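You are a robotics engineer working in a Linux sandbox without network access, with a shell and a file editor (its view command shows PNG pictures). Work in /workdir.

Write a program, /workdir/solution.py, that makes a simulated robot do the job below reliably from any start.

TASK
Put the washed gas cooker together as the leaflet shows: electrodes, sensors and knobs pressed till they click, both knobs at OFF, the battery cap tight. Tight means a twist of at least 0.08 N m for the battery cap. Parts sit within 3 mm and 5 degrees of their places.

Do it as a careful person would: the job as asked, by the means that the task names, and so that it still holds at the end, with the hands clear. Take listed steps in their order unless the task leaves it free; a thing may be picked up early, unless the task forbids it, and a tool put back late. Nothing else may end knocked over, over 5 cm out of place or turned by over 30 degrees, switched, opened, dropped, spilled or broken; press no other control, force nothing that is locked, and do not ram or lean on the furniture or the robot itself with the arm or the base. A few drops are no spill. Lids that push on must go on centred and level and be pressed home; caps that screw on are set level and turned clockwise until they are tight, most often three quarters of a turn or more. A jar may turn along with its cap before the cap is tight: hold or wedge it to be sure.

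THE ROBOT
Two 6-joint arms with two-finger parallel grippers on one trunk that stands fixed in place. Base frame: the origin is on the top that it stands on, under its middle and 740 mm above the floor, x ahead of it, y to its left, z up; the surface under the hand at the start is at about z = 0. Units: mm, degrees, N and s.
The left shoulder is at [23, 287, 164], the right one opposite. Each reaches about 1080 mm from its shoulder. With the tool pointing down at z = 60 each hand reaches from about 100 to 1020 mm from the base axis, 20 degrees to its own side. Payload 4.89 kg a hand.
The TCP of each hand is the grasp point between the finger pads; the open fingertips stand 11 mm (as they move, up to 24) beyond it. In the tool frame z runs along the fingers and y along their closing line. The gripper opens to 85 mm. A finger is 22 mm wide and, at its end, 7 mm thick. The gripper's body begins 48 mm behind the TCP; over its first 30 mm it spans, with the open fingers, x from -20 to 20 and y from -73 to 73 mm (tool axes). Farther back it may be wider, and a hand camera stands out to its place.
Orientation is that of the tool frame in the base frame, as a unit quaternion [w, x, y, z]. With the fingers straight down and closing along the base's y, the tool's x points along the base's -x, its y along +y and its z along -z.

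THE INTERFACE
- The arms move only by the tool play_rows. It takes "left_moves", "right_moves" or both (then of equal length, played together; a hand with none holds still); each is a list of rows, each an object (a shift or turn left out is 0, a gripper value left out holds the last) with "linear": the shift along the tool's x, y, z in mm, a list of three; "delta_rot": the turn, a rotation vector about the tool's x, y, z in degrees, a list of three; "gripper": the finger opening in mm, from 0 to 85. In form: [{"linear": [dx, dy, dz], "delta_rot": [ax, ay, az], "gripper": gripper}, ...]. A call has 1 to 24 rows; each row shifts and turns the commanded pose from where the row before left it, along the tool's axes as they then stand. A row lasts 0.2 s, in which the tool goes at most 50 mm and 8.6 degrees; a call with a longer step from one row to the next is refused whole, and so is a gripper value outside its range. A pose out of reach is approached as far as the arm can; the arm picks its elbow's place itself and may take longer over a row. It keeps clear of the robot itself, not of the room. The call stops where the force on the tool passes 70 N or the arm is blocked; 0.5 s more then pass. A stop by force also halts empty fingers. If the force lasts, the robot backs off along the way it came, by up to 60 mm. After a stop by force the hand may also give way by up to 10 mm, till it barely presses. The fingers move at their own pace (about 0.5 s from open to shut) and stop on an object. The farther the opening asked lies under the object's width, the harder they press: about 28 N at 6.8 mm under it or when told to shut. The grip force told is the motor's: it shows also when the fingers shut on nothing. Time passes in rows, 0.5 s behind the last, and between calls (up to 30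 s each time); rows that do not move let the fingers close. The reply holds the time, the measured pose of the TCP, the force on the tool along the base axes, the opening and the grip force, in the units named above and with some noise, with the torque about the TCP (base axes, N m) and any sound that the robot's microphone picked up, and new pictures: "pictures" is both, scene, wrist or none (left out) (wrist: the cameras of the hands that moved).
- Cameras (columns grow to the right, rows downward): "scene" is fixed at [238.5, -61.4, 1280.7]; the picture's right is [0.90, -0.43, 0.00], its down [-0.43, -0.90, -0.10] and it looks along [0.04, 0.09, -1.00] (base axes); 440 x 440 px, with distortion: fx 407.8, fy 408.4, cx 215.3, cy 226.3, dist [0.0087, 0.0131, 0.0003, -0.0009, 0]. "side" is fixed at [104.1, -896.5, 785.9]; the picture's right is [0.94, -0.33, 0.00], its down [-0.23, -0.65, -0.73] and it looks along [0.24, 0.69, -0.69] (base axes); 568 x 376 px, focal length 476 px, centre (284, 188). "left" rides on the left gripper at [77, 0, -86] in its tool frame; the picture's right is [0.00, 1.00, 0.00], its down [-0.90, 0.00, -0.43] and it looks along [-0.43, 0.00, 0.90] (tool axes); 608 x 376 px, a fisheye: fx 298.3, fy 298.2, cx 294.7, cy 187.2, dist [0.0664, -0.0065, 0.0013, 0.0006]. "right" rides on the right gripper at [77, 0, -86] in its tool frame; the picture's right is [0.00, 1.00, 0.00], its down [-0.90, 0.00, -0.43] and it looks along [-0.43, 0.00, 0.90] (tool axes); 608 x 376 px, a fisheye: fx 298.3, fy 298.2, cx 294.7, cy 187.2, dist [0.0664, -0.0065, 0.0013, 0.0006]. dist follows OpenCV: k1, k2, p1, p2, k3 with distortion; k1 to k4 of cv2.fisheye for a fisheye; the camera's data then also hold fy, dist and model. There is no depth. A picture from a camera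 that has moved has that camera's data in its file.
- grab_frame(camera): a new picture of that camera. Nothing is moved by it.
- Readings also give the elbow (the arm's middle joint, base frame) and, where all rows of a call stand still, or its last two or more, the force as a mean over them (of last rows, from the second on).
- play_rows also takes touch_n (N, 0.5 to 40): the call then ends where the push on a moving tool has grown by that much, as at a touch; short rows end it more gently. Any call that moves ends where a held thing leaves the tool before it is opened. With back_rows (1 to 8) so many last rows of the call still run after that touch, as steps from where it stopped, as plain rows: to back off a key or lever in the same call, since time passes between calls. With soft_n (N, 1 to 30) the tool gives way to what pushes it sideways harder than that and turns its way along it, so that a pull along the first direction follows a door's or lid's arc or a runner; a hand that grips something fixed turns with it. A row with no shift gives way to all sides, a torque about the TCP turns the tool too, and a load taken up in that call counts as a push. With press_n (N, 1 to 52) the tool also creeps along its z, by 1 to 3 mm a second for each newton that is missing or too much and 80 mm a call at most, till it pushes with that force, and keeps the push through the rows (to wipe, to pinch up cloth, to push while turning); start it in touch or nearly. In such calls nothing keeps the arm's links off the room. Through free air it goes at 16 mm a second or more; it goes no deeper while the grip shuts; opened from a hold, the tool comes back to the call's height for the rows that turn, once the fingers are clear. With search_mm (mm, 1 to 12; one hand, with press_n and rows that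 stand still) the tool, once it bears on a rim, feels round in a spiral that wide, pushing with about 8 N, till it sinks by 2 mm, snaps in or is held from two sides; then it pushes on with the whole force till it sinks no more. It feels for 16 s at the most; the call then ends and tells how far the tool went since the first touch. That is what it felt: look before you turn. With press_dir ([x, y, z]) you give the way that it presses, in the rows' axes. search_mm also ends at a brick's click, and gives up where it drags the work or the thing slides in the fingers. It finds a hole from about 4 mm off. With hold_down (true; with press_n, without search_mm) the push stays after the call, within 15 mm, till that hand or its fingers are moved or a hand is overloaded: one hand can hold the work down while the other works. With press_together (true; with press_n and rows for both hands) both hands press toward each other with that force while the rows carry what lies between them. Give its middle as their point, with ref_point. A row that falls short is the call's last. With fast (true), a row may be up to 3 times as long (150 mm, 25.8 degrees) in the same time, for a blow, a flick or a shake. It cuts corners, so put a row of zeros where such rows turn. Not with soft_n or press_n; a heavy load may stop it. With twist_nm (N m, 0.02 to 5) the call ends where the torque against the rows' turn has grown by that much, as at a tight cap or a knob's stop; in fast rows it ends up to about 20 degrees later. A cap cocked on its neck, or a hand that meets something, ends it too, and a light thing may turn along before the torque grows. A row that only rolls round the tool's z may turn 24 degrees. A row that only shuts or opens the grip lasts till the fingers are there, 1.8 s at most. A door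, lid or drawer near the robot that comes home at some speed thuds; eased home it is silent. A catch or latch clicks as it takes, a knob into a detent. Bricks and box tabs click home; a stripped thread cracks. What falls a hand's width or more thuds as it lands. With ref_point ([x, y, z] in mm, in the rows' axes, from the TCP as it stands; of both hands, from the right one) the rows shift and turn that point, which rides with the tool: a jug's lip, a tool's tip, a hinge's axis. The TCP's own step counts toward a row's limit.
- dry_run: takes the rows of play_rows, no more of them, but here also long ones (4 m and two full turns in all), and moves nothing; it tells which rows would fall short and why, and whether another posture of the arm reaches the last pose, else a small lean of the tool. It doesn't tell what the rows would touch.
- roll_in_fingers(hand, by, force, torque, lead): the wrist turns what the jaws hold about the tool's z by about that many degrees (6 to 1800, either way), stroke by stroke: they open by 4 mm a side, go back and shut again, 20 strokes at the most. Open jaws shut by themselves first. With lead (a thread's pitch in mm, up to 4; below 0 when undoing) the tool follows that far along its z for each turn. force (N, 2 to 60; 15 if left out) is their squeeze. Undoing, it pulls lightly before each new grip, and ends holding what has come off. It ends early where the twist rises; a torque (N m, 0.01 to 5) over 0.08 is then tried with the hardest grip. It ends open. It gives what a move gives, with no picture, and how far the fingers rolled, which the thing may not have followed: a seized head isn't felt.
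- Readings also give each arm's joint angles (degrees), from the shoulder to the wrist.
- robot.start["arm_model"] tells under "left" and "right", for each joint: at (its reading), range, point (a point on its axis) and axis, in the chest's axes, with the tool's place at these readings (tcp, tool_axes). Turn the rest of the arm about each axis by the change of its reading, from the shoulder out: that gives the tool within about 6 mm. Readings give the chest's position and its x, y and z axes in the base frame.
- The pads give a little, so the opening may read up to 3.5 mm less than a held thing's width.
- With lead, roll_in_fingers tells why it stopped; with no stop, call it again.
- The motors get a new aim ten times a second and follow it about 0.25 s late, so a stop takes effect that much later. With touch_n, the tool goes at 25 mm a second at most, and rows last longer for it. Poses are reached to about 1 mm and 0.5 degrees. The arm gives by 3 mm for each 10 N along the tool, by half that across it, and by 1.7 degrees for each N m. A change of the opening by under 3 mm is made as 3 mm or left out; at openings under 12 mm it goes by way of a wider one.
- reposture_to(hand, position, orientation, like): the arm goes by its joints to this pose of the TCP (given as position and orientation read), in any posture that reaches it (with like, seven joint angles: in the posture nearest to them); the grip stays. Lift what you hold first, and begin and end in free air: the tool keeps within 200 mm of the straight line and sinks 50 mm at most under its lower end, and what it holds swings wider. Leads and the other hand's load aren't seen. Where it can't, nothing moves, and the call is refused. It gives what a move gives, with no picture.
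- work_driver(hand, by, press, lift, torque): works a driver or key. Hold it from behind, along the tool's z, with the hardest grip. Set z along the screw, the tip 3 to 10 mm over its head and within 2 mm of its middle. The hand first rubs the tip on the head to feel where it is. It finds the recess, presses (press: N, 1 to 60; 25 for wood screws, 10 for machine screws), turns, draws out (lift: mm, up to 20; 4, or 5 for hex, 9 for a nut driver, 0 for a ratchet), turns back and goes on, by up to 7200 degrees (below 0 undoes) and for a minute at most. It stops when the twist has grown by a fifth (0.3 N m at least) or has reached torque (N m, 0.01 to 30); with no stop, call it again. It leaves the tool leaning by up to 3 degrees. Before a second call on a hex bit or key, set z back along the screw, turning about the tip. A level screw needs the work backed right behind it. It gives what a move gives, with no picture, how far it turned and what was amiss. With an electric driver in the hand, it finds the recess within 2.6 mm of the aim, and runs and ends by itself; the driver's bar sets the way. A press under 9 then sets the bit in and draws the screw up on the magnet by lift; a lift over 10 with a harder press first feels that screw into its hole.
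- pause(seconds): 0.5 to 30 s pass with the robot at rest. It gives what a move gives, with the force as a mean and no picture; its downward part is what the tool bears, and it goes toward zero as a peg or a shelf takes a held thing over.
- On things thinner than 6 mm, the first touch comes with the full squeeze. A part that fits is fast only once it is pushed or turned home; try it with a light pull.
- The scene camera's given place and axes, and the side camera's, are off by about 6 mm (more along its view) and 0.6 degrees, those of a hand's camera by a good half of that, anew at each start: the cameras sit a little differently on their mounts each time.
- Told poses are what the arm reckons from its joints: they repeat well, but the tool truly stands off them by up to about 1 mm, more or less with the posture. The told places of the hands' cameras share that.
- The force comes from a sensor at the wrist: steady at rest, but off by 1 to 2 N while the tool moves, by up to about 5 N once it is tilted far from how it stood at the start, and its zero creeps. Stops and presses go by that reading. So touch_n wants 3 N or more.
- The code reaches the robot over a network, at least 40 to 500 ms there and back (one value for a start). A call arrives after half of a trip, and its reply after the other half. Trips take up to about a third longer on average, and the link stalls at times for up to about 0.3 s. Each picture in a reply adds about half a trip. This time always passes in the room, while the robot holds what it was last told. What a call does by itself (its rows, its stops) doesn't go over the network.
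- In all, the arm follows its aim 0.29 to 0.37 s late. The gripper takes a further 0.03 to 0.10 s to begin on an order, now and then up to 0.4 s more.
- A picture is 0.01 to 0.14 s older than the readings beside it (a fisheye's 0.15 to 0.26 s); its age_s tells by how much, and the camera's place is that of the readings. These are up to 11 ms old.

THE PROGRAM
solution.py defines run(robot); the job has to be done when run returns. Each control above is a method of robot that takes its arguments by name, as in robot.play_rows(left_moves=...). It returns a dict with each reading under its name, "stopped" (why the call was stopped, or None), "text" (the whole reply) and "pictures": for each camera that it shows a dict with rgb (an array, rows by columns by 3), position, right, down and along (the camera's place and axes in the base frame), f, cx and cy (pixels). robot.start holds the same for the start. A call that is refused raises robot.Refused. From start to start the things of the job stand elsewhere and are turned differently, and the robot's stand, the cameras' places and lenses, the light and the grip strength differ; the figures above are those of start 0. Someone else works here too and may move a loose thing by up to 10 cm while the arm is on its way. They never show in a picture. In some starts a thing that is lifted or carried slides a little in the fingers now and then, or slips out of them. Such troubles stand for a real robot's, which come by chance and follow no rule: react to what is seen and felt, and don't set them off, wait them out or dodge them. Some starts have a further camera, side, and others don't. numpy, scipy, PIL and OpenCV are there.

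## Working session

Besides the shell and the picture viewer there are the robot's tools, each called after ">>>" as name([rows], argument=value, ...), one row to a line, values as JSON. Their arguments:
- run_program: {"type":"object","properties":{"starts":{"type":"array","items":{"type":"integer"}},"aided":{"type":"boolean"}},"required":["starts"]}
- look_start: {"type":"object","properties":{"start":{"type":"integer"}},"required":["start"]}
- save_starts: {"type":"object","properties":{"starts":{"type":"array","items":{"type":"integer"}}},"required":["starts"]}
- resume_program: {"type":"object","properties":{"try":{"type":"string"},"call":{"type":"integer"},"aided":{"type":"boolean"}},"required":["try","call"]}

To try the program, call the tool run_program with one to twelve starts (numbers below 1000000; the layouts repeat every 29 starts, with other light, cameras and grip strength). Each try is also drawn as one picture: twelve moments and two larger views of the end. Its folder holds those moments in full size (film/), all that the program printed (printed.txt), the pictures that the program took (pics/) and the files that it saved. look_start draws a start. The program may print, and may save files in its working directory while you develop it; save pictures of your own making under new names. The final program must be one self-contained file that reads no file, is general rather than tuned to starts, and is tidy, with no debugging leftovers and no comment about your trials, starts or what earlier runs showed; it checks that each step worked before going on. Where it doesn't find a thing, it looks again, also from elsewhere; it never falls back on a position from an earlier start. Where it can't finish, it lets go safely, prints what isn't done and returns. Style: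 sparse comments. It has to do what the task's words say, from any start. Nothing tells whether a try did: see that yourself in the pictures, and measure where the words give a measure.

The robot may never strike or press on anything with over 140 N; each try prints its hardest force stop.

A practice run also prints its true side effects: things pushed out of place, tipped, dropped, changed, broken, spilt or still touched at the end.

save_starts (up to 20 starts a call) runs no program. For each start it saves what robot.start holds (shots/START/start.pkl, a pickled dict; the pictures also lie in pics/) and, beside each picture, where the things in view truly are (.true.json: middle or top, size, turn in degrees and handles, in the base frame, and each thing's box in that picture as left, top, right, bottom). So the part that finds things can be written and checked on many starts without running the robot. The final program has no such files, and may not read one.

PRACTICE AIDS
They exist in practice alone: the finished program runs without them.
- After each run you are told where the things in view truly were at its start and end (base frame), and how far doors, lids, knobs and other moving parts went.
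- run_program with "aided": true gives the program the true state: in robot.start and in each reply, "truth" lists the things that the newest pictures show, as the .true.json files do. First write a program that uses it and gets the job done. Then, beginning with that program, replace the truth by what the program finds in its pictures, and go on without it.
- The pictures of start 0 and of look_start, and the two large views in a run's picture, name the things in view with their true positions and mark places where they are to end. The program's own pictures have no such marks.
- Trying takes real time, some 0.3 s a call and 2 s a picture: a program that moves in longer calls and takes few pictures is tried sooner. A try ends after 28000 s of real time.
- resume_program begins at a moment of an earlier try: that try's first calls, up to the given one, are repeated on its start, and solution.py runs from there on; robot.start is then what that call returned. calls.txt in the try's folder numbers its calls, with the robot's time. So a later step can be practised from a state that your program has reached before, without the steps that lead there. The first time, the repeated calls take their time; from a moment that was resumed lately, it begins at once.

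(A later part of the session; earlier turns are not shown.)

```bash
cd /workdir && cat src/a_geom.py src/b_arm.py src/c_view.py
```

```text
"""Puts the washed gas cooker together, step by step as its leaflet shows. Units: mm, degrees, N."""
import copy
import itertools
from contextlib import suppress
from dataclasses import dataclass

import cv2
import numpy as np
from scipy.optimize import linear_sum_assignment
from scipy.spatial.transform import Rotation

X, Y, Z = np.eye(3)


class Trouble(Exception):
    """A step did not work out."""


# ---------------------------------------------------------------- frames

def frame(position=(0, 0, 0), rotvec=(0, 0, 0)):
    T = np.eye(4)
    T[:3, :3] = cv2.Rodrigues(np.radians(np.asarray(rotvec, float)))[0]
    T[:3, 3] = position
    return T


def shift(x=0, y=0, z=0):
    return frame((x, y, z))


def turn(axis, angle):
    return frame(rotvec=axis * angle)


def upright(x, y, z=0, yaw=0):
    return frame((x, y, z), Z * yaw)


def inverse(T):
    out = np.eye(4)
    out[:3, :3] = T[:3, :3].T
    out[:3, 3] = -T[:3, :3].T @ T[:3, 3]
    return out


def apply(T, points):
    return np.asarray(points, float) @ T[:3, :3].T + T[:3, 3]


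def rotvec_of(T):
    return Rotation.from_matrix(T[:3, :3]).as_rotvec(degrees=True)


def heading_of(vector):
    return np.degrees(np.arctan2(vector[1], vector[0]))


def tilt_of(T):
    return np.degrees(np.arccos(np.clip(T[2, 2], -1, 1)))


def wrap(angle, period=360):
    return (angle + period / 2) % period - period / 2


def norm(v, axis=-1):
    return np.linalg.norm(v, axis=axis)


def gap(A, B):
    """Distance and angle between two poses."""
    D = inverse(A) @ B
    return norm(D[:3, 3]), norm(rotvec_of(D))


def between(A, B, share, turn_share=None):
    D = inverse(A) @ B
    return A @ frame(D[:3, 3] * share, rotvec_of(D) * (share if turn_share is None else turn_share))


def line(A, B, step, angle=6):
    far, turned = gap(A, B)
    n = int(max(1, np.ceil(far / step), np.ceil(turned / angle)))
    return [between(A, B, (i + 1) / n) for i in range(n)]


def compass(angles):
    a = np.radians(np.asarray(angles, float))
    return np.stack([np.cos(a), np.sin(a), 0 * a], -1)


DOWN = turn(Y, 180)


# ---------------------------------------------------------------- the arms and the room round them

MAST = np.array([[0, 0, 15, 57], [35, 0, 65, 42], [-45, 0, 65, 55], [0, 0, 65, 50]]
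                + [[-10, 0, z, 34] for z in range(110, 800, 35)], float)


def fingertip(width):
    """How far the fingertips stand beyond the TCP."""
    return np.sqrt(57.15 ** 2 - (width / 2 - 5) ** 2) - 32.9


def hand_balls(width):
    """The hand as balls (x, y, z, radius) in the tool frame."""
    tip, half = fingertip(width), width / 2
    balls = [(0, 0, -108, 44), (82, 0, -98, 24), (55, 0, -116, 16), (-44, 0, -100, 26)]
    for s in (-1, 1):
        balls += [(0, s * 22, -70, 26), (0, s * 50, -62, 24), (0, s * (half / 2 + 30), tip / 2 - 52, 22),
                  (0, s * (half + 15), tip - 48, 20), (0, s * (half + 8), tip - 27, 9),
                  (0, s * (half + 8), tip - 13, 6)]
        balls += [(x, s * (half + y), tip - z, 0) for x in (-11, -5.5, 0, 5.5, 11)
                  for y, z in ((0, 0), (7, 0), (0, 11), (7, 11), (3.5, 24))]
    return np.array(balls, float)


class Arm:
    """Kinematics of one arm, elbow up. The left arm is the mirror image of the right one."""
    SHOULDER, UPPER, FORE, SIDE, WRIST, TOOL = 138, 425, 392.2, 134, 100, 242

    def __init__(self, model, chest):
        self.base = np.array(model['point'][0]) + chest
        self.mirror = np.array([1, np.sign(model['axis'][0][2]), 1])
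        self.low, self.high = np.delete(np.array(model['range']), 2, 0).T + [[4], [-4]]
        self.low[[2, 4]], self.high[[2, 4]] = (12, 22), (156, 158)
        self.column = np.array([[*self.base[:2], z, r] for z, r in ((10, 77), (60, 66), (115, 63), (175, 63))])

    def _links(self, Q):
        a = np.radians(np.atleast_2d(Q)).T[:, :, None]
        zero = 0 * a[0]
        ahead = np.hstack([np.cos(a[0]), np.sin(a[0]), zero])
        side = np.hstack([-np.sin(a[0]), np.cos(a[0]), zero])
        upper, fore, wrist, under = (np.sin(t) * ahead + np.cos(t) * Z for t in (
            a[1], a[1] + a[2], a[1] + a[2] - a[3] + np.pi / 2, a[1] + a[2] - a[3] + np.pi))
        z = np.sin(a[4]) * under + np.cos(a[4]) * side
        x = -np.cos(a[5]) * wrist + np.sin(a[5]) * np.cross(z, -wrist)
        side, upper, fore, wrist, x, z = (v * self.mirror for v in (side, upper, fore, wrist, x, z))
        T = np.tile(np.eye(4), (len(x), 1, 1))
        T[:, :3, :3] = np.stack([x, np.cross(z, x), z], -1)
        T[:, :3, 3] = (self.base + self.UPPER * upper + self.FORE * fore + self.SIDE * side
                       + self.WRIST * wrist + self.TOOL * z)
        return T, side, upper, fore, wrist, z

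    def tool(self, q):
        return self._links(q)[0][0]

    def joints(self, T):
        """The joint angles for a tool pose, or None."""
        x, z = T[:3, 0] * self.mirror, T[:3, 2] * self.mirror
        v = (T[:3, 3] - self.base) * self.mirror - self.TOOL * z
        reach = np.hypot(v[0], v[1])
        if reach < self.SIDE + 45:
            return None
        q0 = np.arctan2(v[1], v[0]) - np.arcsin(self.SIDE / reach)
        ahead, side = np.array([np.cos(q0), np.sin(q0), 0]), np.array([-np.sin(q0), np.cos(q0), 0])
        pitch = np.arctan2(-z @ ahead, -z[2])
        wrist = np.cos(pitch) * ahead - np.sin(pitch) * Z
        u, w = v @ ahead - self.WRIST * np.cos(pitch), v[2] + self.WRIST * np.sin(pitch)
        cos_elbow = (u * u + w * w - self.UPPER ** 2 - self.FORE ** 2) / (2 * self.UPPER * self.FORE)
        if abs(cos_elbow) >= 1:
            return None
        q2 = np.arccos(cos_elbow)
        q1 = np.arctan2(u, w) - np.arctan2(self.FORE * np.sin(q2), self.UPPER + self.FORE * cos_elbow)
        q = np.degrees([q0, q1, q2, q1 + q2 - pitch, np.arccos(np.clip(z @ side, -1, 1)),
                        np.arctan2(x @ np.cross(z, -wrist), -x @ wrist)])
        q[0] = wrap(q[0])
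        return q if np.all((q > self.low) & (q < self.high)) else None

    def balls(self, Q, tool_balls):
        """Balls of the upper arm, of the forearm and wrist, and of the hand, for each row of Q."""
        T, side, upper, fore, wrist, z = self._links(Q)
        elbow = self.base + self.UPPER * upper
        bend = elbow + self.FORE * fore
        cross = bend + self.SIDE * side + self.WRIST * wrist
        near = [(self.base + 70 * side, 62), (self.base + self.SHOULDER * side, 68)]
        near += [(self.base + self.SHOULDER * side + t * upper, 56) for t in np.arange(60, 400, 60)]
        near += [(elbow + t * side, r) for t, r in ((self.SHOULDER, 68), (70, 62), (7, 64))]
        far = [(elbow + 7 * side + t * fore, 44) for t in np.arange(70, 380, 50)]
        far += [(bend + t * side, 50) for t in (0, 60, self.SIDE)]
        far += [(cross + t * wrist, 46) for t in (-118, -50)] + [(cross + t * z, 46) for t in (-18, 30, 85)]
        groups = [np.stack([np.column_stack([p, np.full(len(p), r)]) for p, r in g], 1) for g in (near, far)]
        hand = np.repeat(tool_balls[None], len(T), 0)
        hand[..., :3] = np.einsum('nij,kj->nki', T[:, :3, :3], tool_balls[:, :3]) + T[:, None, :3, 3]
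        return groups + [hand]


def ball_gap(a, b):
    """Smallest gap between two sets of balls, for each leading index."""
    p, q = a[..., :3], np.swapaxes(b[..., :3], -1, -2)
    squares = (p * p).sum(-1, keepdims=True) + (q * q).sum(-2, keepdims=True) - 2 * p @ q
    return (np.sqrt(np.abs(squares)) - a[..., :, None, 3] - b[..., None, :, 3]).min((-1, -2))


def solid_gap(beside, above):
    return np.hypot(np.maximum(beside, 0), np.maximum(above, 0)) + np.minimum(np.maximum(beside, above), 0)


@dataclass
class Room:
    """Obstacles: posts (x, y, bore, radius, top), convex blocks (planes, top), balls and a floor."""
    posts: np.ndarray
    blocks: list
    balls: np.ndarray
    floor: float

    def clearance(self, balls, landing=False):
        """At a landing the pads' corners (balls of no size) may come close to what is under them."""
        p, r = balls[..., :3], balls[..., 3]
        stretch = np.where(landing & (r == 0), 30, 1)
        d = (p[..., 2] - self.floor) * stretch
        for planes, top in self.blocks:
            d = np.minimum(d, solid_gap((p @ planes[:, :3].T - planes[:, 3]).max(-1), (p[..., 2] - top) * stretch))
        for x, y, bore, radius, top in self.posts:
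            near = (p[..., 2] - r < top + 30) & (np.abs(p[..., 1] - y) - r < radius + 60)
            if near.any():
                radial = np.hypot(*(p[near][:, :2] - [x, y]).T)
                radial = np.maximum(radial - radius, (bore or -99) - radial)
                d[near] = np.minimum(d[near], solid_gap(radial, (p[near][:, 2] - top) * stretch[near]))
        large = r.reshape(-1, r.shape[-1])[0] > 0
        others = ball_gap(balls[..., large | (np.arange(len(large)) % 4 == 0), :], self.balls)
        return np.minimum((d - r).min(-1), others - 4)


def block(T, top, *planes):
    """A convex obstacle from its top and planes (normal, point) given in the frame T."""
    normals = [T[:3, :3] @ n / norm(n) for n, _ in planes]
    return np.array([[*n, n @ apply(T, p)] for n, (_, p) in zip(normals, planes)]), top


def arm_clearance(arm, Q, tool_balls, room, landing=False):
    """How far the arm stays from the room and from itself, for each row of Q."""
    near, far, hand = arm.balls(Q, tool_balls)
    own = np.concatenate([near[:, :8], np.repeat(arm.column[None], len(near), 0)], 1)
    links = np.concatenate([near, far], 1)
    links[:, 2:, 3] += 8
    links[:, :4, 2] += 90  # nothing on the table reaches up to a shoulder
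    return np.min([room.clearance(links), room.clearance(hand, landing), ball_gap(hand, own) - 22,
                   ball_gap(far[:, 5:], own) - 20, ball_gap(hand[:, 1:4], far[:, :9]) - 12], 0)


def joint_path(stations, step=3.0):
    out = [stations[0]]
    for a, b in zip(stations, stations[1:]):
        n = int(np.ceil(np.abs((b - a) * [1.5, 1.2, 1, 0.7, 0.7, 0.45]).max() / step + 1e-6))
        out += [a + (b - a) * (i + 1) / n for i in range(n)]
    return np.array(out)


def plan_path(arm, start, goal, clearance, rng):
    """Joint-space stations from start to goal that keep clear, or None."""
    ends = clearance(np.array([start, goal]))

    def free(stations, margin):
        Q = joint_path(stations)
        allowed = np.minimum(margin, np.minimum(*(end - 1 + 1.5 * np.abs(Q - q).max(1)
                                                  for end, q in zip(ends, (start, goal)))))
        return np.all(clearance(Q) >= allowed)

    def lifted(q, height):
        T = arm.tool(q)
        top = arm.joints(shift(z=max(0, height - T[2, 3])) @ T)
        return q if top is None else top

    for margin, height in itertools.product((20, 9), (0, 120, 160, 200, 250, 320, 400)):
        stations = [start, lifted(start, height), lifted(goal, height), goal]
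        if free(stations, margin):
            return stations
    trees = [[[start]], [[goal]]]
    for i in range(500):
        mine, other = trees[i % 2], trees[1 - i % 2]
        aim = start + (goal - start) * rng.uniform() + rng.normal(0, [30, 25, 20, 30, 15, 40])
        aim = np.clip(aim, arm.low, arm.high)
        trail = min(mine, key=lambda t: norm(t[-1] - aim))
        aim = trail[-1] + (aim - trail[-1]) * min(1, 35 / norm(aim - trail[-1]))
        if arm.joints(arm.tool(aim)) is None or not free([trail[-1], aim], 10):
            continue
        mine.append(trail + [aim])
        back = min(other, key=lambda t: norm(t[-1] - aim))
        if free([aim, back[-1]], 10):
            stations = (mine[-1] + back[::-1])[::1 - 2 * (i % 2)]
            for k in range(len(stations) - 2, 0, -1):
                if free([stations[k - 1], stations[k + 1]], 10):
                    del stations[k]
            return stations
    return None


# ---------------------------------------------------------------- pictures

def sample(image, uv):
    flat = np.asarray(uv, np.float32).reshape(-1, 1, 2) if np.ndim(uv) != 3 else uv.astype(np.float32)
    return cv2.remap(image, flat, None, cv2.INTER_LINEAR).reshape(np.shape(uv)[:-1] + image.shape[2:])


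def hue_of(rgb):
    """Redness and yellowness as log ratios: shadows hardly change them."""
    logs = np.log(rgb + 10)
    return logs[..., :2] - logs[..., 1:]


class View:
    """A picture with its camera. The mount is a small correction of the camera's told pose."""

    def __init__(self, picture, mount=np.zeros(6), tool=None):
        self.rgb = picture['rgb'].astype(np.float32)
        self.told = np.eye(4)
        self.told[:3] = np.column_stack([picture[k] for k in ('right', 'down', 'along', 'position')])
        self.focal = np.array([picture['f'], picture.get('fy', picture['f'])])
        self.centre = np.array([picture['cx'], picture['cy']])
        self.fisheye = picture.get('model') == 'fisheye'
        self.dist = np.array(picture.get('dist', np.zeros(5)), float)
        self.tool = tool
        self.free = np.zeros(self.rgb.shape[:2], np.uint8)
        self.free[4:-4, 4:-4] = 1
        self.remount(mount)

    def remount(self, mount):
        self.pose = self.told @ frame(mount[:3], mount[3:])
        self.eye = self.pose[:3, 3]

    def project(self, points):
        x, y, z = np.moveaxis((points - self.eye) @ self.pose[:3, :3], -1, 0)
        k, r = self.dist, np.hypot(x, y) + 1e-9
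        angle = np.minimum(np.arctan2(r, z), 1.4 if self.fisheye else 1.1)
        if self.fisheye:
            s = angle * np.polyval([*k[::-1], 1], angle ** 2) / r
            a, b = x * s, y * s
        else:
            a, b, r2 = x * np.tan(angle) / r, y * np.tan(angle) / r, np.tan(angle) ** 2
            s = np.polyval([k[4], k[1], k[0], 1], r2)
            a, b = (a * s + 2 * k[2] * a * b + k[3] * (r2 + 2 * a * a),
                    b * s + 2 * k[3] * a * b + k[2] * (r2 + 2 * b * b))
        return np.stack([a, b], -1) * self.focal + self.centre

    def shows(self, points):
        return sample(self.free * np.float32(1), self.project(points)) > 0.99

    def hide_balls(self, balls):
        for ball, uv in zip(balls, self.project(balls[:, :3])):
            v = ball[:3] - self.eye
            if v @ self.pose[:3, 2] > 0 and norm(v) > 1.3 * ball[3]:
                a = np.cross(v, self.pose[:3, 1] + 1e-3)
                rim = compass(np.arange(0, 360, 30))[:, :2] @ [a / norm(a), np.cross(v, a) / norm(v) / norm(a)]
                self.hide(ball[:3] + rim * ball[3] * 1.08)

    def hide(self, points):
        cv2.fillConvexPoly(self.free, cv2.convexHull(self.project(points).round().astype(np.int32)), 0)

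    def without(self, *pieces):
        view = copy.copy(self)
        view.free = self.free.copy()
        for points in pieces:
            view.hide(points)
        return view

    def hide_fingers(self, width):
        tip, half = fingertip(width), width / 2
        for s in (-1, 1):
            pad = [(x, y, z) for x in (-12, 12) for y in (half - 1, half + 8.5) for z in (tip + 1, tip - 38)]
            back = [(x, y, z) for x in (-8, 8) for y in (half + 6, half + 16) for z in (tip - 5, tip - 38)]
            links = [(x, y, z) for x in (-21, 21) for y, z in (
                (half - 1, tip - 37), (half + 36, tip - 37), (78, -62), (60, -90), (2, -90), (2, -55))]
            for corners in (pad, back, links):
                self.hide(apply(self.tool, np.array(corners) * [1, s, 1]))


# ---------------------------------------------------------------- fitting shapes to the edges in pictures

def circle(radius, z, centre=(0, 0), count=None):
    """Edge points with their tangents, as rows of six."""
    out = compass(np.linspace(0, 360, count or int(np.clip(radius * 3, 20, 96)), endpoint=False))
    return np.hstack([out * radius + [*centre, z], np.cross(Z, out)])


def segment(a, b, pitch=3.0):
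    a, b = np.array(a, float), np.array(b, float)
    n = int(max(2, norm(b - a) / pitch))
    return np.hstack([a + np.outer((np.arange(n) + 0.5) / n, b - a), np.tile((b - a) / norm(b - a), (n, 1))])


def moved(T, edges):
    return np.hstack([apply(T, edges[:, :3]), edges[:, 3:] @ T[:3, :3].T])


class Shape:
    """A solid of revolution about z, given by its profile of (radius, z), counter-clockwise."""

    def __init__(self, *profile):
        self.profile = p = np.array(profile, float)
        self.radius, self.height = p.max(0)
        self.bore = p[:, 0].min()
        grid = np.stack(np.meshgrid(np.arange(0, self.radius + 1, 0.25), np.arange(-1, self.height + 1, 0.25)), -1)
        outline = np.vstack([p, p[::-1] * [-1, 1]] if self.bore == 0 else [p]).astype(np.float32)
        self.solid = np.array([[cv2.pointPolygonTest(outline, tuple(q), True) > 0.15 for q in row] for row in grid])
        before, after = p - np.roll(p, 1, 0), np.roll(p, -1, 0) - p
        convex = (before[:, 0] * after[:, 1] > before[:, 1] * after[:, 0]) & (p[:, 0] > 0)
        self.circles = np.vstack([circle(r, z) for r, z in p[convex]])
        self.walls = [(r, z, dr / dz, dz) for (r, z), (dr, dz) in zip(p, after) if dz > 4 and abs(dr) < dz / 8 and r]

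    def posts(self, foot):
        steps = [(r, z) for r, z in self.profile if np.all(self.profile >= [r, z], 1).sum() == 1]
        return [(*foot[:2], self.bore * (self.bore > 30), r, foot[2] + z) for r, z in steps]

    def covers(self, points):
        column = np.minimum(np.hypot(points[..., 0], points[..., 1]) * 4 + 0.5, self.solid.shape[1] - 1)
        row = np.clip(points[..., 2] * 4 + 4.5, 0, self.solid.shape[0] - 1)
        return self.solid[row.astype(int), column.astype(int)]

    def in_sight(self, points, eye):
        rays = (eye - points) / norm(eye - points)[:, None]
        steps = np.arange(1, min(2 * self.radius + self.height, self.height / (abs(rays[:, 2]).min() + 0.01)), 1.2)
        return ~self.covers(points[:, None] + steps[:, None] * rays[:, None]).any(1)

    def edges(self, eye):
        """The rims and flanks that an eye sees."""
        edges, away = [self.circles], np.hypot(*eye[:2])
        for r, z, taper, height in self.walls:
            if away > r + 0.15 * abs(eye[2]):
                half = np.degrees(np.arccos(np.clip((r + taper * (eye[2] - z)) / away, -1, 1)))
                for out in compass(heading_of(eye) + np.array([half, -half])):
                    edges.append(segment(*(out * (r + taper * h) + Z * (z + h) for h in (0.7, height - 0.7)), 1.2))
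        edges = np.vstack(edges)
        return edges[self.in_sight(edges[:, :3], eye)]


def seek_edges(view, points, tangents, span):
    """Looks across each expected edge; gives pixel, normal, offset of the edge found, and a weight."""
    uv = view.project(points)
    along = view.project(points + 0.5 * tangents) - uv
    along /= norm(along)[:, None] + 1e-9
    normal = along[:, ::-1] * [1, -1]
    steps = np.arange(-span - 1.5, span + 1.6, 0.5)
    lines = uv[:, None] + steps[:, None] * normal[:, None]
    profile = sum(sample(view.rgb, lines + t * along[:, None]) for t in (-1, 0, 1)) / 3
    change = profile[:, 4:] - profile[:, :-4]
    level = profile.mean((1, 2))[:, None] + 40
    slope = np.sqrt((change ** 2).mean(-1) + 3 * change.var(-1)) / level
    steps = steps[2:-2]
    peak = (slope[:, 1:-1] >= slope[:, 2:]) & (slope[:, 1:-1] >= slope[:, :-2])
    merit = peak * slope[:, 1:-1] ** 0.7 * np.exp(-0.8 * (steps[1:-1] / span) ** 2)
    i, rows = merit.argmax(1) + 1, np.arange(len(uv))
    a, b, c = slope[rows, i - 1], slope[rows, i], slope[rows, i + 1]
    offset = steps[i] + 0.25 * np.clip((c - a) / (2 * b - a - c + 1e-6), -1, 1)
    seen = sample(view.free * np.float32(1), uv) > 0.99
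    seen &= sample(view.free * np.float32(1), uv + offset[:, None] * normal) > 0.99
    return uv, normal, offset, seen * (merit.max(1) > 0) * b ** 2 / (b ** 2 + 0.06 ** 2), seen


def fit(views, edges, pose_of, start, loose, spans=(5, 3, 2, 1.5, 1.5), prepare=None):
    """Fits parameters so that edges(eye), placed at pose_of(x), meet the edges in the pictures.

    Gives the parameters, the share of the visible edges that were met, and the share that was visible."""
    start, loose = np.array(start, float), np.array(loose, float)
    x = start.copy()

    def pixels(x, shapes):
        if prepare:
            prepare(x)
        return np.vstack([v.project(apply(pose_of(x), s[:, :3])) for v, s in zip(views, shapes)])

    for span in spans:
        T = pose_of(x)
        shapes = [edges(apply(inverse(T), v.eye)) for v in views]
        found = [seek_edges(v, apply(T, s[:, :3]), s[:, 3:] @ T[:3, :3].T, span) for v, s in zip(views, shapes)]
        uv, normal, offset, weight, seen = (np.concatenate(f) for f in zip(*found))
        J = np.stack([((pixels(x + d, shapes) - uv) * normal).sum(1) / 0.05 for d in np.eye(len(x)) * 0.05], 1)
        step, prior = np.zeros(len(x)), (0.7 / loose) ** 2
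        for scale in (1, 0.5, 0.3, 0.3):
            w = weight / (1 + ((offset - J @ step) / (scale * span)) ** 2) ** 2
            step = np.linalg.solve(J.T * w @ J + np.diag(prior), J.T * w @ offset + prior * (start - x))
        x = x + step
        pixels(x, shapes)
    met = weight * (np.abs(offset - J @ step) < 1)
    return x, met.sum() / max(seen.sum(), 1), seen.mean()


def refine(views, edges, T, loose, spans=(5, 3, 2, 1.5, 1.5)):
    """Fits a pose; loose tells how far it may be off along and about its own axes."""
    x, met, seen = fit(views, edges, lambda x: T @ frame(x[:3], x[3:]), np.zeros(6), np.maximum(loose, 1e-3), spans)
    return T @ frame(x[:3], x[3:]), met, seen
```

```bash
cd /workdir && cat src/e_find.py src/g_bench.py src/h_scout.py src/i_plan.py
```

```text
# ---------------------------------------------------------------- finding things

class Chart:
    """A patch of the table as a grid: rows along x, columns along y."""

    def __init__(self, low, high, pitch):
        self.pitch = pitch
        self.xy = np.stack(np.meshgrid(*(np.arange(a, b, pitch) for a, b in zip(low, high)), indexing='ij'), -1)

    def points(self, z):
        return np.dstack([self.xy, np.full(self.xy.shape[:2], z)])

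    def picture(self, view, z, window=np.s_[:, :]):
        """What a view shows on a level plane, and where it is not hidden."""
        uv = view.project(self.points(z)[window])
        return sample(view.rgb, uv), cv2.erode(sample(view.free, uv), np.ones((5, 5), np.uint8))

    def stamp(self, points, values, size):
        """A correlation kernel that holds the values at the points."""
        half = int(size / self.pitch) + 2
        kernel = np.zeros((2 * half + 1, 2 * half + 1), np.float32)
        np.add.at(kernel, tuple((points[:, :2] / self.pitch + half).round().astype(int).T), values)
        return kernel


def correlate(image, kernel):
    return cv2.filter2D(image.astype(np.float32), -1, kernel, borderType=cv2.BORDER_CONSTANT)


def slopes(image, blur):
    image = cv2.GaussianBlur(image, (0, 0), blur)
    return np.stack([cv2.Sobel(image, cv2.CV_32F, 0, 1), cv2.Sobel(image, cv2.CV_32F, 1, 0)]) / 8


def find_cooker(views, low, high, pitch):
    """Seeks the pale plate with its two burner discs; gives its pose and how well it matches."""
    chart = Chart(np.array(low) - 230, np.array(high) + 230, pitch)
    outline = np.vstack([segment(a, b, 3) for a, b in zip(PLATE, np.roll(PLATE, -1, 0))])
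    rims = np.vstack([circle(b.disc.radius, 0, b.centre[:2]) for b in BURNERS])
    inward, warmer, seen = 0, 0, 0
    for view in views:
        rgb, free = chart.picture(view, PLATE_HEIGHT)
        pale, warm = slopes(np.log(rgb[..., 2] + 10), 1.2), slopes(hue_of(rgb).sum(-1), 1.2)
        inward, warmer = (total + free * g / (norm(g, 0) + soft)
                          for total, g, soft in ((inward, pale, 0.03), (warmer, warm, 0.015)))
        seen = seen + free
    inward, warmer = (total / np.maximum(seen, 1) ** 0.5 for total in (inward, warmer))
    best, edge = (-1, None), int(230 / pitch)
    for yaw in np.arange(-16, 16.1, 2):
        score = 0
        for field, edges, sign in ((inward, outline, 1), (warmer, outline, -1), (warmer, rims, -1)):
            edges = moved(turn(Z, yaw), edges)
            normals = sign * np.cross(Z, edges[:, 3:]) / len(edges) / 3
            score = score + sum(correlate(field[i], chart.stamp(edges, normals[:, i], 250)) for i in (0, 1))
        score = score[edge:-edge, edge:-edge]
        if score.max() > best[0]:
            spot = chart.xy[edge:-edge, edge:-edge].reshape(-1, 2)[score.argmax()]
            best = score.max(), upright(*spot, PLATE_HEIGHT, yaw)
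    return best[::-1]


def sharpness(eye, points):
    return np.interp(norm(points - eye), (120, 330, 440), (3, 1, 0))


class Search:
    """Seeks parts in a patch of the table, in several views at once."""

    def __init__(self, views, low, high):
        self.views = views
        self.charts = {pitch: Chart(low, high, pitch) for pitch in (1, 2)}
        self.fields = {}

    def field(self, z, pitch):
        """Edge directions on a level plane, as cosine and sine of the doubled angle; off-plane edges fade."""
        if (z, pitch) not in self.fields:
            chart = self.charts[pitch]
            total = np.zeros((3, *chart.xy.shape[:2]), np.float32)
            for view in self.views:
                first, last = ((view.eye[:2] + d - chart.xy[0, 0]) // pitch for d in (-310, 310))
                window = tuple(slice(int(max(a, 0)), int(max(b, 0))) for a, b in zip(first, last))
                if chart.xy[window].size:
                    rgb, free = chart.picture(view, z, window)
                    tones = np.dstack([np.log(rgb.mean(-1) + 10), hue_of(rgb) * np.float32(2)])
                    a, b = slopes(tones, 0.8)
                    strength = (a * a + b * b).sum(-1) + 0.05 ** 2
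                    weight = free * sharpness(view.eye, chart.points(z)[window])
                    total[:, *window] += weight * np.stack([(a * a - b * b).sum(-1), (2 * a * b).sum(-1), strength]) / strength
            self.fields[z, pitch] = total[:2] / (total[2] + 0.15)
        return self.fields[z, pitch]

    def candidates(self, kind, restings, allowed, count):
        """The poses at which the outline of a part, resting in one of the given ways, matches best."""
        pitch = 1 if kind.shape.radius < 10 else 2
        chart, scores = self.charts[pitch], []
        for T in restings:
            edges = moved(T, kind.outline(apply(inverse(T), 1e4 * Z)))
            a, b = edges[:, 3], edges[:, 4]
            levels = PLANES[np.abs(edges[:, 2:3] - PLANES).argmin(1)]
            score = 0
            for z in set(levels):
                for field, values in zip(self.field(z, pitch), (b * b - a * a, -2 * a * b)):
                    kernel = chart.stamp(edges, values * (levels == z), np.abs(edges[:, :2]).max())
                    score = score + correlate(field, kernel)
            scores.append(score / (a * a + b * b).sum())
        best, which, poses = np.max(scores, 0) * allowed(chart.xy), np.argmax(scores, 0), []
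        for _ in range(count):
            i = np.unravel_index(best.argmax(), best.shape)
            poses.append(shift(*chart.xy[i]) @ restings[which[i]])
            cv2.circle(best, (int(i[1]), int(i[0])), 12 // pitch, 0, -1)
        return poses


def tone_of(view, points):
    points = points[view.shows(points)]
    if len(points) < 4:
        return np.full(3, np.nan)
    rgb = sample(view.rgb, view.project(points))
    return np.median(np.column_stack([hue_of(rgb), np.log(rgb.mean(1) + 10)]), 0)


def colour_match(kind, T, view):
    """How well a part's colours, taken against the wood round it, suit its kind."""
    middle = apply(T, Z * kind.shape.height / 2)
    ground = tone_of(view, circle(max(kind.shape.radius, 12) + 10, 0, middle[:2], 32)[:, :3])
    misfits = [(tone_of(view, apply(T, points)) - ground - COLOURS[colour][0]) / COLOURS[colour][1]
               for colour, points in kind.patches(apply(inverse(T), view.eye))]
    return np.nan_to_num(np.exp(-0.75 * np.mean(np.square(misfits))))


def stem_contrast(view, T):
    """How much the end of a lying pin's stem stands out. Its other end is shorter, and would leave this spot bare."""
    spots = np.array([[(0, y, z) for y in np.arange(-6, 6.1, 0.75)] for z in (0.8, 1.6, 2.4, 3.2)])
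    rgb = sample(view.rgb, view.project(apply(T, spots))).mean(0)
    tones = np.column_stack([3 * hue_of(rgb), np.log(rgb.mean(1) + 10)])
    return norm(tones - np.linspace(tones[:3].mean(0), tones[-3:].mean(0), len(tones)))[6:11].mean()


def judge(thing, views, spans=(4, 3, 2, 1.5)):
    """Fits a resting part to the best views of it; gives the pose and a score, or no score if none shows it."""
    kind, T = thing.kind, thing.pose
    probes = apply(T, kind.hull())
    worth = [sharpness(v.eye, thing.middle) * max(v.shows(probes).mean() - 0.4, 0) for v in views]
    views = [views[i] for i in np.argsort(worth)[:-4:-1] if worth[i] > 0.3 * max(worth)]
    if not views:
        return T, None
    middle, results = shift(*thing.middle), []
    for start in [T, T @ kind.reversal] if thing.lying else [T]:
        def pose_of(x):
            return middle @ upright(x[0], x[1], 0, x[2]) @ inverse(middle) @ start

        x, met, _ = fit(views, thing.edges, pose_of, np.zeros(3),
                        (3, 3, 8 if thing.lying or not kind.round else 0.001), spans)
        colours = [colour_match(kind, pose_of(x), view) for view in views]
        score = met * ((max(colours) + np.mean(colours)) / 2) ** 0.5
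        stem = np.mean([stem_contrast(view, pose_of(x)) for view in views]) if kind in PINS else 0
        results.append((score + stem, pose_of(x), score))
    judge.last = [r[0] for r in results], met, colours  #D
    return max(results, key=lambda result: result[0])[1:]


def line_up_knob(view, T):
    """Turns a knob's pose so that its x lies along the white line; also tells how well the line was seen."""
    angles = np.arange(0, 360, 3)
    rays = compass(angles)[:, None] * np.arange(7, 16)[:, None] + 24 * Z
    light = sample(view.rgb, view.project(apply(T, rays))).mean((1, 2))
    light = sum(weight * np.roll(light, k) for k, weight in ((-8, -1.5), (-1, 1), (0, 1), (1, 1), (8, -1.5)))
    middle = T @ turn(Z, angles[light.argmax()]) @ shift(x=9, z=24)
    sides = np.vstack([segment((-6.5, y, 0), (6.5, y, 0), 0.5) for y in (-2, 2)])
    middle, met, seen = refine([view], lambda eye: sides, middle, (0, 2, 0, 0, 0, 30), (4, 3, 2, 1.5, 1.5, 1.5))
    return T @ turn(Z, heading_of((inverse(T) @ middle)[:3, 0])), met * seen


# ---------------------------------------------------------------- the table and getting about on it

class Bench:
    """What is known of the table, and the arms that move over it."""

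    def __init__(self, robot):
        readings = dict(robot.start)
        self.robot = robot
        self.hands = left, right = [Hand(robot, side, readings) for side in ('left', 'right')]
        left.other, right.other = right, left
        self.cooker = None
        self.things = []
        self.seats = seats()
        self.span = [-565, 610]
        self.rng = np.random.default_rng(0)

    @property
    def loose(self):
        return [t for t in self.things if not t.seated and all(t is not hand.held for hand in self.hands)]

    @property
    def ready_hands(self):
        return [hand for hand in self.hands if hand.calibrated]

    def missing(self):
        kinds = [RACK] + [seat.kind for seat in self.seats]
        for thing in self.things:
            kinds.remove(thing.kind)
        return kinds

    def add(self, thing):
        """The hands keep to the stretch of the table that the parts take up; beyond it are wall and clutter."""
        self.things.append(thing)
        y, reach = thing.middle[1] - self.cooker[1, 3], thing.kind.shape.radius + 12
        self.span = [min(self.span[0], y - reach), max(self.span[1], y + reach)]

    def move_cooker(self, C):
        self.cooker = C
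        for seat in self.seats:
            if seat.thing:
                seat.thing.pose = C @ seat.pose

    def room(self, hand, without=None, other_parked=False, floor=0):
        C, (x, y, top) = self.cooker, self.cooker[:3, 3]
        posts = [post for shape, p in FITTINGS for post in shape.posts(apply(C, p))]
        posts += [post for t in self.things if t is not without for post in t.kind.posts(t.pose)]
        blocks = [block(C, top, (X, PLATE[0]), (Y, PLATE[0]), (-X, PLATE[2]), (-Y, PLATE[2])),
                  block(shift(x + 158, y), 290, ((-0.88, 0, 0.47), 0 * X), (Y, 235 * Y), (-Y, -235 * Y)),
                  block(shift(x + 385), 2000, (-X, 0 * X)),
                  block(shift(y=max(y + self.span[1], 512)), 2000, (-Y, 0 * Y)),
                  block(shift(y=y + self.span[0]), 140, (Y, 0 * Y), (-X, 200 * X))]
        other = hand.other.balls(PARKED if other_parked else None)
        return Room(np.array(posts), blocks, np.vstack([other + [0, 0, 0, 22], MAST]), floor)

    def reachable(self, hand, poses):
        """The poses that an open hand can take with room to spare, and their joint angles."""
        pairs = [(T, q) for T, q in zip(poses, map(hand.arm.joints, poses)) if q is not None]
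        if not pairs:
            return []
        room = self.room(hand, other_parked=True)
        clear = arm_clearance(hand.arm, np.array([q for _, q in pairs]), hand_balls(85), room)
        return list(itertools.compress(pairs, clear > 20))

    def travel(self, hand, goal, grip=None, look=False):
        """Goes to a pose by a way that keeps well above the table."""
        q, room = hand.arm.joints(goal), self.room(hand, hand.held, floor=40)
        balls = np.vstack([hand_balls(max(hand.width, grip or 0)), hand.load])
        stations = None if q is None else plan_path(
            hand.arm, hand.joints, q, lambda Q: arm_clearance(hand.arm, Q, balls, room), self.rng)
        if stations is None:
            raise Trouble(f'the {hand.side} arm finds no way')
        reply = hand.follow(stations, goal, grip=grip, **(dict(rest=2, pictures='wrist') if look else {}))
        if not reply['stopped'] and 6 < gap(goal, hand.pose)[0] < 15:
            reply = hand.straight(goal, rest=2)
        if gap(goal, hand.pose)[0] > 8:
            raise Trouble(f'the {hand.side} arm was stopped on its way')
        return hand.view(reply) if look else None

    def park(self, hand):
        if not hand.parked:
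            self.travel(hand, hand.arm.tool(PARKED))


# ---------------------------------------------------------------- looking round

class Scout:
    """Finds the cooker and the parts with the hands' cameras."""
    FOUND, SURE = 0.3, 0.45

    def __init__(self, bench):
        self.bench = bench
        self.mistaken = []

    def get_bearings(self):
        bench, start = self.bench, self.bench.robot.start
        views = [hand.view(start) for hand in bench.hands]
        for name in {'scene', 'side'} & set(start['pictures']):
            views.append(View(start['pictures'][name]))
            views[-1].hide_balls(np.vstack([hand.balls() for hand in bench.hands] + [MAST]))
        bench.cooker, _ = find_cooker(views, (300, -600), (620, 700), 4)
        cells, views = self.table_cells(), []
        wanted = np.ones(len(cells))
        for hand, least in zip(self.nearest_first(bench.hands, bench.cooker[:3, 3]), (18, 5)):
            bench.park(hand.other)
            self.calibrate(hand) or self.calibrate(hand, 30)
            if hand.calibrated:
                views += self.look_over(hand, cells, wanted, 225, least)
        if not bench.ready_hands:
            raise Trouble('the cooker is not to be seen')
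        self.identify(views, cells)
        for thing in bench.loose:
            if thing.score < self.SURE and thing in bench.things:
                self.seek_again(thing, 50)
        if bench.missing():
            self.search()

    @staticmethod
    def nearest_first(hands, point):
        return sorted(hands, key=lambda hand: norm(hand.arm.base - point))

    def calibrate(self, hand, twist=0):
        """Looks at the cooker from three sides to learn both its place and how the camera sits on the hand."""
        bench, views = self.bench, []
        middle = bench.cooker[:3, 3]
        toward = compass(heading_of(hand.arm.base - middle))
        for yaw in np.array([90, 0, -90]) + twist:
            poses = bench.reachable(hand, [shift(*(middle + toward * d)[:2], 225) @ facing(yaw + t)
                                           for d in range(20, 270, 60) for t in (0, 20, -20)])
            if poses:
                with suppress(Trouble):
                    views.append(bench.travel(hand, poses[0][0], 85, look=True))
        if len(views) < 3:
            return False

        def prepare(x):
            for view in views:
                view.remount(x[4:])

        C, _ = find_cooker(views, middle[:2] - 110, middle[:2] + 110, 2)
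        x, met, seen = fit(views, cooker_edges, lambda x: C @ upright(*x[:4]), np.zeros(10),
                           (5, 5, 0.4, 2, 3, 3, 4, 0.4, 0.4, 0.4), (10, 8, 6, 4, 3, 2, 2, 1.5), prepare)
        print('calibrated', hand.side, np.round((C @ upright(*x[:4]))[:3, 3], 1), np.round(x[4:], 2), round(met, 2), round(seen, 2))  #D
        if met > 0.45:
            bench.move_cooker(C @ upright(*x[:4]))
            hand.mount, hand.calibrated = x[4:], True
        return met > 0.45

    def table_cells(self):
        bench = self.bench
        cells = Chart((10, -600), (780, 601), 25).points(5).reshape(-1, 3) + bench.cooker[1, 3] * Y
        local = apply(inverse(bench.cooker), cells)
        free = (np.abs(local[:, 1]) > 220) | (local[:, 0] < -140)
        for x, y, radius in [(*hand.arm.base[:2], 85) for hand in bench.hands] + [(0, 0, 75)]:
            free &= norm(cells[:, :2] - [x, y]) > radius
        return cells[free]

    def look_over(self, hand, cells, wanted, height, least):
        """Takes pictures as long as one shows enough of the cells that are still wanted."""
        bench, views = self.bench, []
        low, high = cells.min(0) - bench.rng.uniform(0, 80, 3), cells.max(0) + 80
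        options = bench.reachable(hand, [
            shift(x, y, height) @ facing(yaw) for x in np.arange(low[0], high[0], 80)
            for y in np.arange(low[1], high[1], 80) for yaw in range(0, 360, 45)])
        if not options or wanted.sum() < least:
            return views
        blank = View(bench.robot.start['pictures'][hand.side], tool=hand.first_pose)
        blank.hide_fingers(85)
        covers = np.array([sharpness(blank.eye, spots).clip(0, 1) * blank.shows(spots) for spots in (
            apply(blank.tool @ inverse(T), cells) for T, _ in options)])
        while True:
            gains = covers @ wanted / (1 + np.abs(np.array([q for _, q in options]) - hand.joints).max(1) / 300)
            i = gains.argmax()
            if gains[i] < least:
                return views
            covers[i] = 0
            with suppress(Trouble):
                bench.park(hand.other)
                view = bench.travel(hand, options[i][0], 85, look=True)
                views.append(view)
                wanted *= 1 - 0.9 * sharpness(view.eye, cells).clip(0, 1) * self.of_table(view).shows(cells)

    def of_table(self, view):
        return view.without(apply(self.bench.cooker, BODY))

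    def search(self, near=None, radius=150):
        """Looks afresh round a point, or over the whole table."""
        cells, views = self.table_cells(), []
        if near is not None:
            cells = cells[norm(cells[:, :2] - near[:2]) < radius]
        wanted = np.ones(len(cells))
        if len(cells):
            for hand in sorted(self.bench.ready_hands, key=lambda hand: hand.parked):
                views += self.look_over(hand, cells, wanted, *((200, 5) if near is None else (170, 2)))
            self.identify(views, cells)

    def seek_again(self, thing, radius=150):
        self.bench.things.remove(thing)
        self.search(thing.middle, radius)

    def look_down_on(self, hand, point, T):
        """A picture from right above a point, taken with the hand as near to the pose T as may be."""
        options = self.bench.reachable(hand, [
            shift(*point + compass(yaw) * 60 + height * Z) @ facing(yaw, lean) for height in (65, 100, 140)
            for yaw in range(0, 360, 20) for lean in (0, -20)])
        if not options:
            return None
        costs = [np.abs(q - hand.arm.joints(T)).max() + 2 * P[2, 3] - 500 * (P[2, 2] < -0.99) for P, q in options]
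        return self.bench.travel(hand, options[np.argmin(costs)][0], look=True)

    def spot(self, thing, view):
        """Where a picture shows a lying part that may have rolled or turned a little; and how well."""
        kind, middle = thing.kind, thing.middle
        restings = [shift(z=middle[2] - kind.shape.radius) @ T for T in kind.restings()[:24]]
        poses = Search([view], middle[:2] - 60, middle[:2] + 60).candidates(
            kind, restings, lambda xy: norm(xy - middle[:2]) < 12, 1)
        return max((judge(Thing(kind, T), [view]) for T in [thing.pose] + poses), key=lambda found: found[1] or 0)

    def vacant(self, xy):
        bench = self.bench
        local = apply(inverse(bench.cooker), np.dstack([xy, 0 * xy[..., 0]]))
        free = (np.abs(local[..., 1]) > PLATE[0, 1] + 2) | (local[..., 0] < -PLATE[0, 0] - 2)
        free &= np.abs(xy[..., 1] - bench.cooker[1, 3]) < 595
        for x, y, bore, radius, _ in [post for t in bench.loose for post in t.kind.posts(t.pose)]:
            window = np.ix_(np.abs(xy[:, 0, 0] - x) < radius, np.abs(xy[0, :, 1] - y) < radius)
            away = norm(xy[window] - [x, y])
            free[window] &= (away > radius) | (away < bore)
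        return free

    def perches(self, kind, views):
        """Where a slim part may be if it is not on the table: in the rack, or lying on another part."""
        poses = []
        for host in self.bench.loose:
            if host.kind is RACK:
                holes = [(0, 0, 4)] if kind is BATTERY else [(0, y, 9) for y in RACK_HOLES]
                poses += [host.pose @ shift(*hole) for hole in holes]
            if kind is not BATTERY and not isinstance(host.kind, Rod) and host.kind.shape.bore < 30:
                corners = apply(host.pose, host.kind.hull())
                search = Search(views, corners.min(0)[:2] - 30, corners.max(0)[:2] + 30)
                restings = [shift(z=corners[:, 2].max()) @ T for T in kind.restings()]
                poses += search.candidates(kind, restings, lambda xy: host.kind.bears(host.pose, xy), 2)
        return poses

    def identify(self, views, cells):
        """Forgets the things that have left their places, and seeks all that are missing."""
        bench, views = self.bench, [self.of_table(view) for view in views]
        low, high = cells.min(0)[:2] - 40, cells.max(0)[:2] + 40
        for thing in bench.loose:
            if norm((cells - thing.middle)[:, :2]).min() < 30 and (judge(thing, views)[1] or 1) < 0.15:
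                print('  gone', thing.kind.name, np.round(thing.middle), judge(thing, views)[1])  #D
                bench.things.remove(thing)
        search = Search(views, low, high)
        self.seek([kind for kind in bench.missing() if not isinstance(kind, Rod)], views, search)
        self.seek([kind for kind in bench.missing() if kind is BATTERY], views, search)
        known = [apply(thing.pose, piece) for thing in bench.loose for piece in thing.kind.pieces()]
        self.seek([kind for kind in bench.missing() if kind in PINS], views,
                  Search([view.without(*known) for view in views], low, high))
        print('  missing', [k.name for k in bench.missing()], len(views))  #D

    def seek(self, wanted, views, search):
        """Shares the spots where something seems to be among the wanted kinds, so that they fit best in all."""
        sites = []
        for kind in dict.fromkeys(wanted):
            for T in search.candidates(kind, kind.restings(), self.vacant, 10 if kind in PINS else 6):
                self.note_site(sites, Thing(kind, T), search.views, 0.7 if kind is BATTERY and tilt_of(T) > 45 else 1)
            for T in self.perches(kind, views) if isinstance(kind, Rod) else []:
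                self.note_site(sites, Thing(kind, T), views, 0.9)
        scores = np.array([[site[kind].score if kind in site else 0 for site in sites] for kind in wanted], ndmin=2)
        for i, j in zip(*linear_sum_assignment(scores, maximize=True)):
            if scores[i, j] > 0:
                self.bench.add(sites[j][wanted[i]])
                t = self.bench.things[-1]; print('  found', t.kind.name, np.round(t.middle), round(heading_of(t.pose[:3, 2 * t.lying])), round(t.score, 2))  #D

    def note_site(self, sites, thing, views, trust):
        """A site holds, for each kind of part, the best guess at one spot."""
        def beside(other):
            return norm((other.middle - thing.middle)[:2]) < 9 + min(t.kind.shape.radius for t in (thing, other)) / 3

        thing.pose, score = judge(thing, views)
        thing.score = trust * (score or 0) * 0.7 ** sum(t.kind is thing.kind and beside(t) for t in self.mistaken)
        if thing.score > self.FOUND and not any(beside(t) for t in self.bench.loose if isinstance(t.kind, Rod)):
            site = next((site for site in sites if any(map(beside, site.values()))), None)
            if site is None:
                sites.append({thing.kind: thing})
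            elif thing.kind not in site or thing.score > site[thing.kind].score:
                site[thing.kind] = thing


# ---------------------------------------------------------------- choosing a grip

@dataclass
class Plan:
    """The poses at the start and at the end are the part's, turned about its axis as the hold needs it."""
    thing: Thing
    hand: Hand
    hold: Hold
    start: np.ndarray
    end: np.ndarray
    cost: float
    direct: bool = True


class Planner:
    def __init__(self, bench):
        self.bench = bench

    def ease(self, hand, thing, hold, poses):
        """A cost for gripping the thing at each pose, with the ways there and back: infinite without room."""
        costs, ways = np.full(len(poses), np.inf), {}
        for i, T in enumerate(np.array(poses) @ hold.pose):
            stops = T, T @ shift(z=-18), T @ shift(z=-thing.kind.look_back), shift(z=50) @ T
            way = list(itertools.takewhile(lambda q: q is not None, map(hand.arm.joints, stops)))
            if len(way) == 4 and np.ptp(way, axis=0).max() < 60:
                ways[i] = way
        if ways:
            Q, room = np.array(list(ways.values())), self.bench.room(hand, thing, other_parked=True)
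            balls = np.vstack([hand_balls(hold.width), hand_balls(hold.opening)[4:]])
            clear = arm_clearance(hand.arm, Q.reshape(-1, 6), balls, room, landing=True).reshape(-1, 4).min(1)
            roll = np.abs(Q[:, 0, 5])
            strain = roll / 70 + np.maximum(roll - 155, 0) / 2 + np.abs(Q[:, 0, 1]) / 30
            costs[list(ways)] = np.where(clear > 0.8, 40 / np.clip(clear, 0.8, 14) + strain, np.inf)
        return costs

    def direct(self, thing, goal, starts=None, start_costs=0):
        """The easiest way to take a thing, where it is or from one of the starts, to its goal. May be None."""
        kind, best = thing.kind, None
        starts = thing.turned() if starts is None else starts
        ends = [goal @ turn(Z, a) for a in kind.turns]
        for hold, hand in itertools.product(sorted(kind.holds(thing), key=lambda h: h.cost), self.bench.ready_hands):
            cost = hold.cost + 4 * (not hand.other.parked)
            if best and cost + 6 > best.cost:
                continue
            picks = self.ease(hand, thing, hold, starts) + start_costs
            if cost + picks.min() + 3 >= (best.cost if best else np.inf):
                continue
            places = self.ease(hand, thing, hold, ends)
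            keyed = kind is KNOB and len(starts) == len(ends)
            i, j = [np.argmin(picks + places)] * 2 if keyed else (np.argmin(picks), np.argmin(places))
            cost += picks[i] + places[j]
            if cost < (best.cost if best else np.inf):
                best = Plan(thing, hand, hold, starts[i], ends[j], cost)
        return best

    def free_spots(self, thing, near):
        """Places on the table with room round them (x, y, z, cost), the best first."""
        bench = self.bench
        grid = np.array(list(itertools.product(range(130, 700, 20), range(-520, 521, 20), [0])), float)
        grid[:, 1] += bench.cooker[1, 3]
        room = bench.room(bench.hands[0], thing, floor=-np.inf)
        room.balls = np.vstack([MAST] + [hand.arm.column + [0, 0, 0, 90] for hand in bench.hands])
        probes = np.column_stack([grid[:, :2], np.ones(len(grid)), 0 * grid[:, 0]])[:, None]
        room_left = room.clearance(probes, landing=True) - max(thing.kind.shape.radius, 17)
        costs, spots = norm(grid - near) / 60 + np.maximum(45 - room_left, 0) / 2, []
        for i in np.argsort(costs):
            if len(spots) < 18 and room_left[i] > 12 and all(norm(grid[i] - spot[:3]) > 70 for spot in spots):
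                spots.append(np.r_[grid[i], costs[i]])
        return np.array(spots)

    def landings(self, plan, spots):
        """The poses in which the plan's hand can set its thing down on the spots, and their costs."""
        shape = plan.thing.kind.shape
        rest = shift(-shape.height / 2, 0, shape.radius) @ LYING if plan.thing.lying else shift()
        poses = np.array([upright(*spot[:3], yaw) @ rest for spot in spots for yaw in range(0, 360, 30)])
        costs = self.ease(plan.hand, plan.thing, plan.hold.carrying, poses) + np.repeat([s[3] for s in spots], 12)
        return poses[costs < np.inf], costs[costs < np.inf]

    def by_way_of_table(self, thing, goal):
        """A way to move a thing to a spot on the table from which it can be taken to its goal. May be None."""
        kind, picks, starts = thing.kind, [], thing.turned()
        holds = kind.shifting_holds() if thing.lying else kind.holds(thing)
        for hold, hand in itertools.product(holds, self.bench.ready_hands):
            cost = hold.cost + 4 * (not hand.other.parked)
            if len(picks) < 3 or cost + 3 < picks[2].cost:
                costs = self.ease(hand, thing, hold, starts) + cost
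                if costs.min() < np.inf:
                    picks.append(Plan(thing, hand, hold, starts[costs.argmin()], goal, costs.min()))
                    picks.sort(key=lambda p: p.cost)
        spots = self.free_spots(thing, (thing.middle + goal[:3, 3]) / 2)
        for plan, some in itertools.product(picks[:3], (spots[:6], spots[6:])):
            poses, costs = self.landings(plan, some)
            onward = len(poses) and self.direct(thing, goal, poses, costs)
            if onward:
                plan.end, plan.cost, plan.direct = onward.start, plan.cost + onward.cost, False
                return plan
        return None
```

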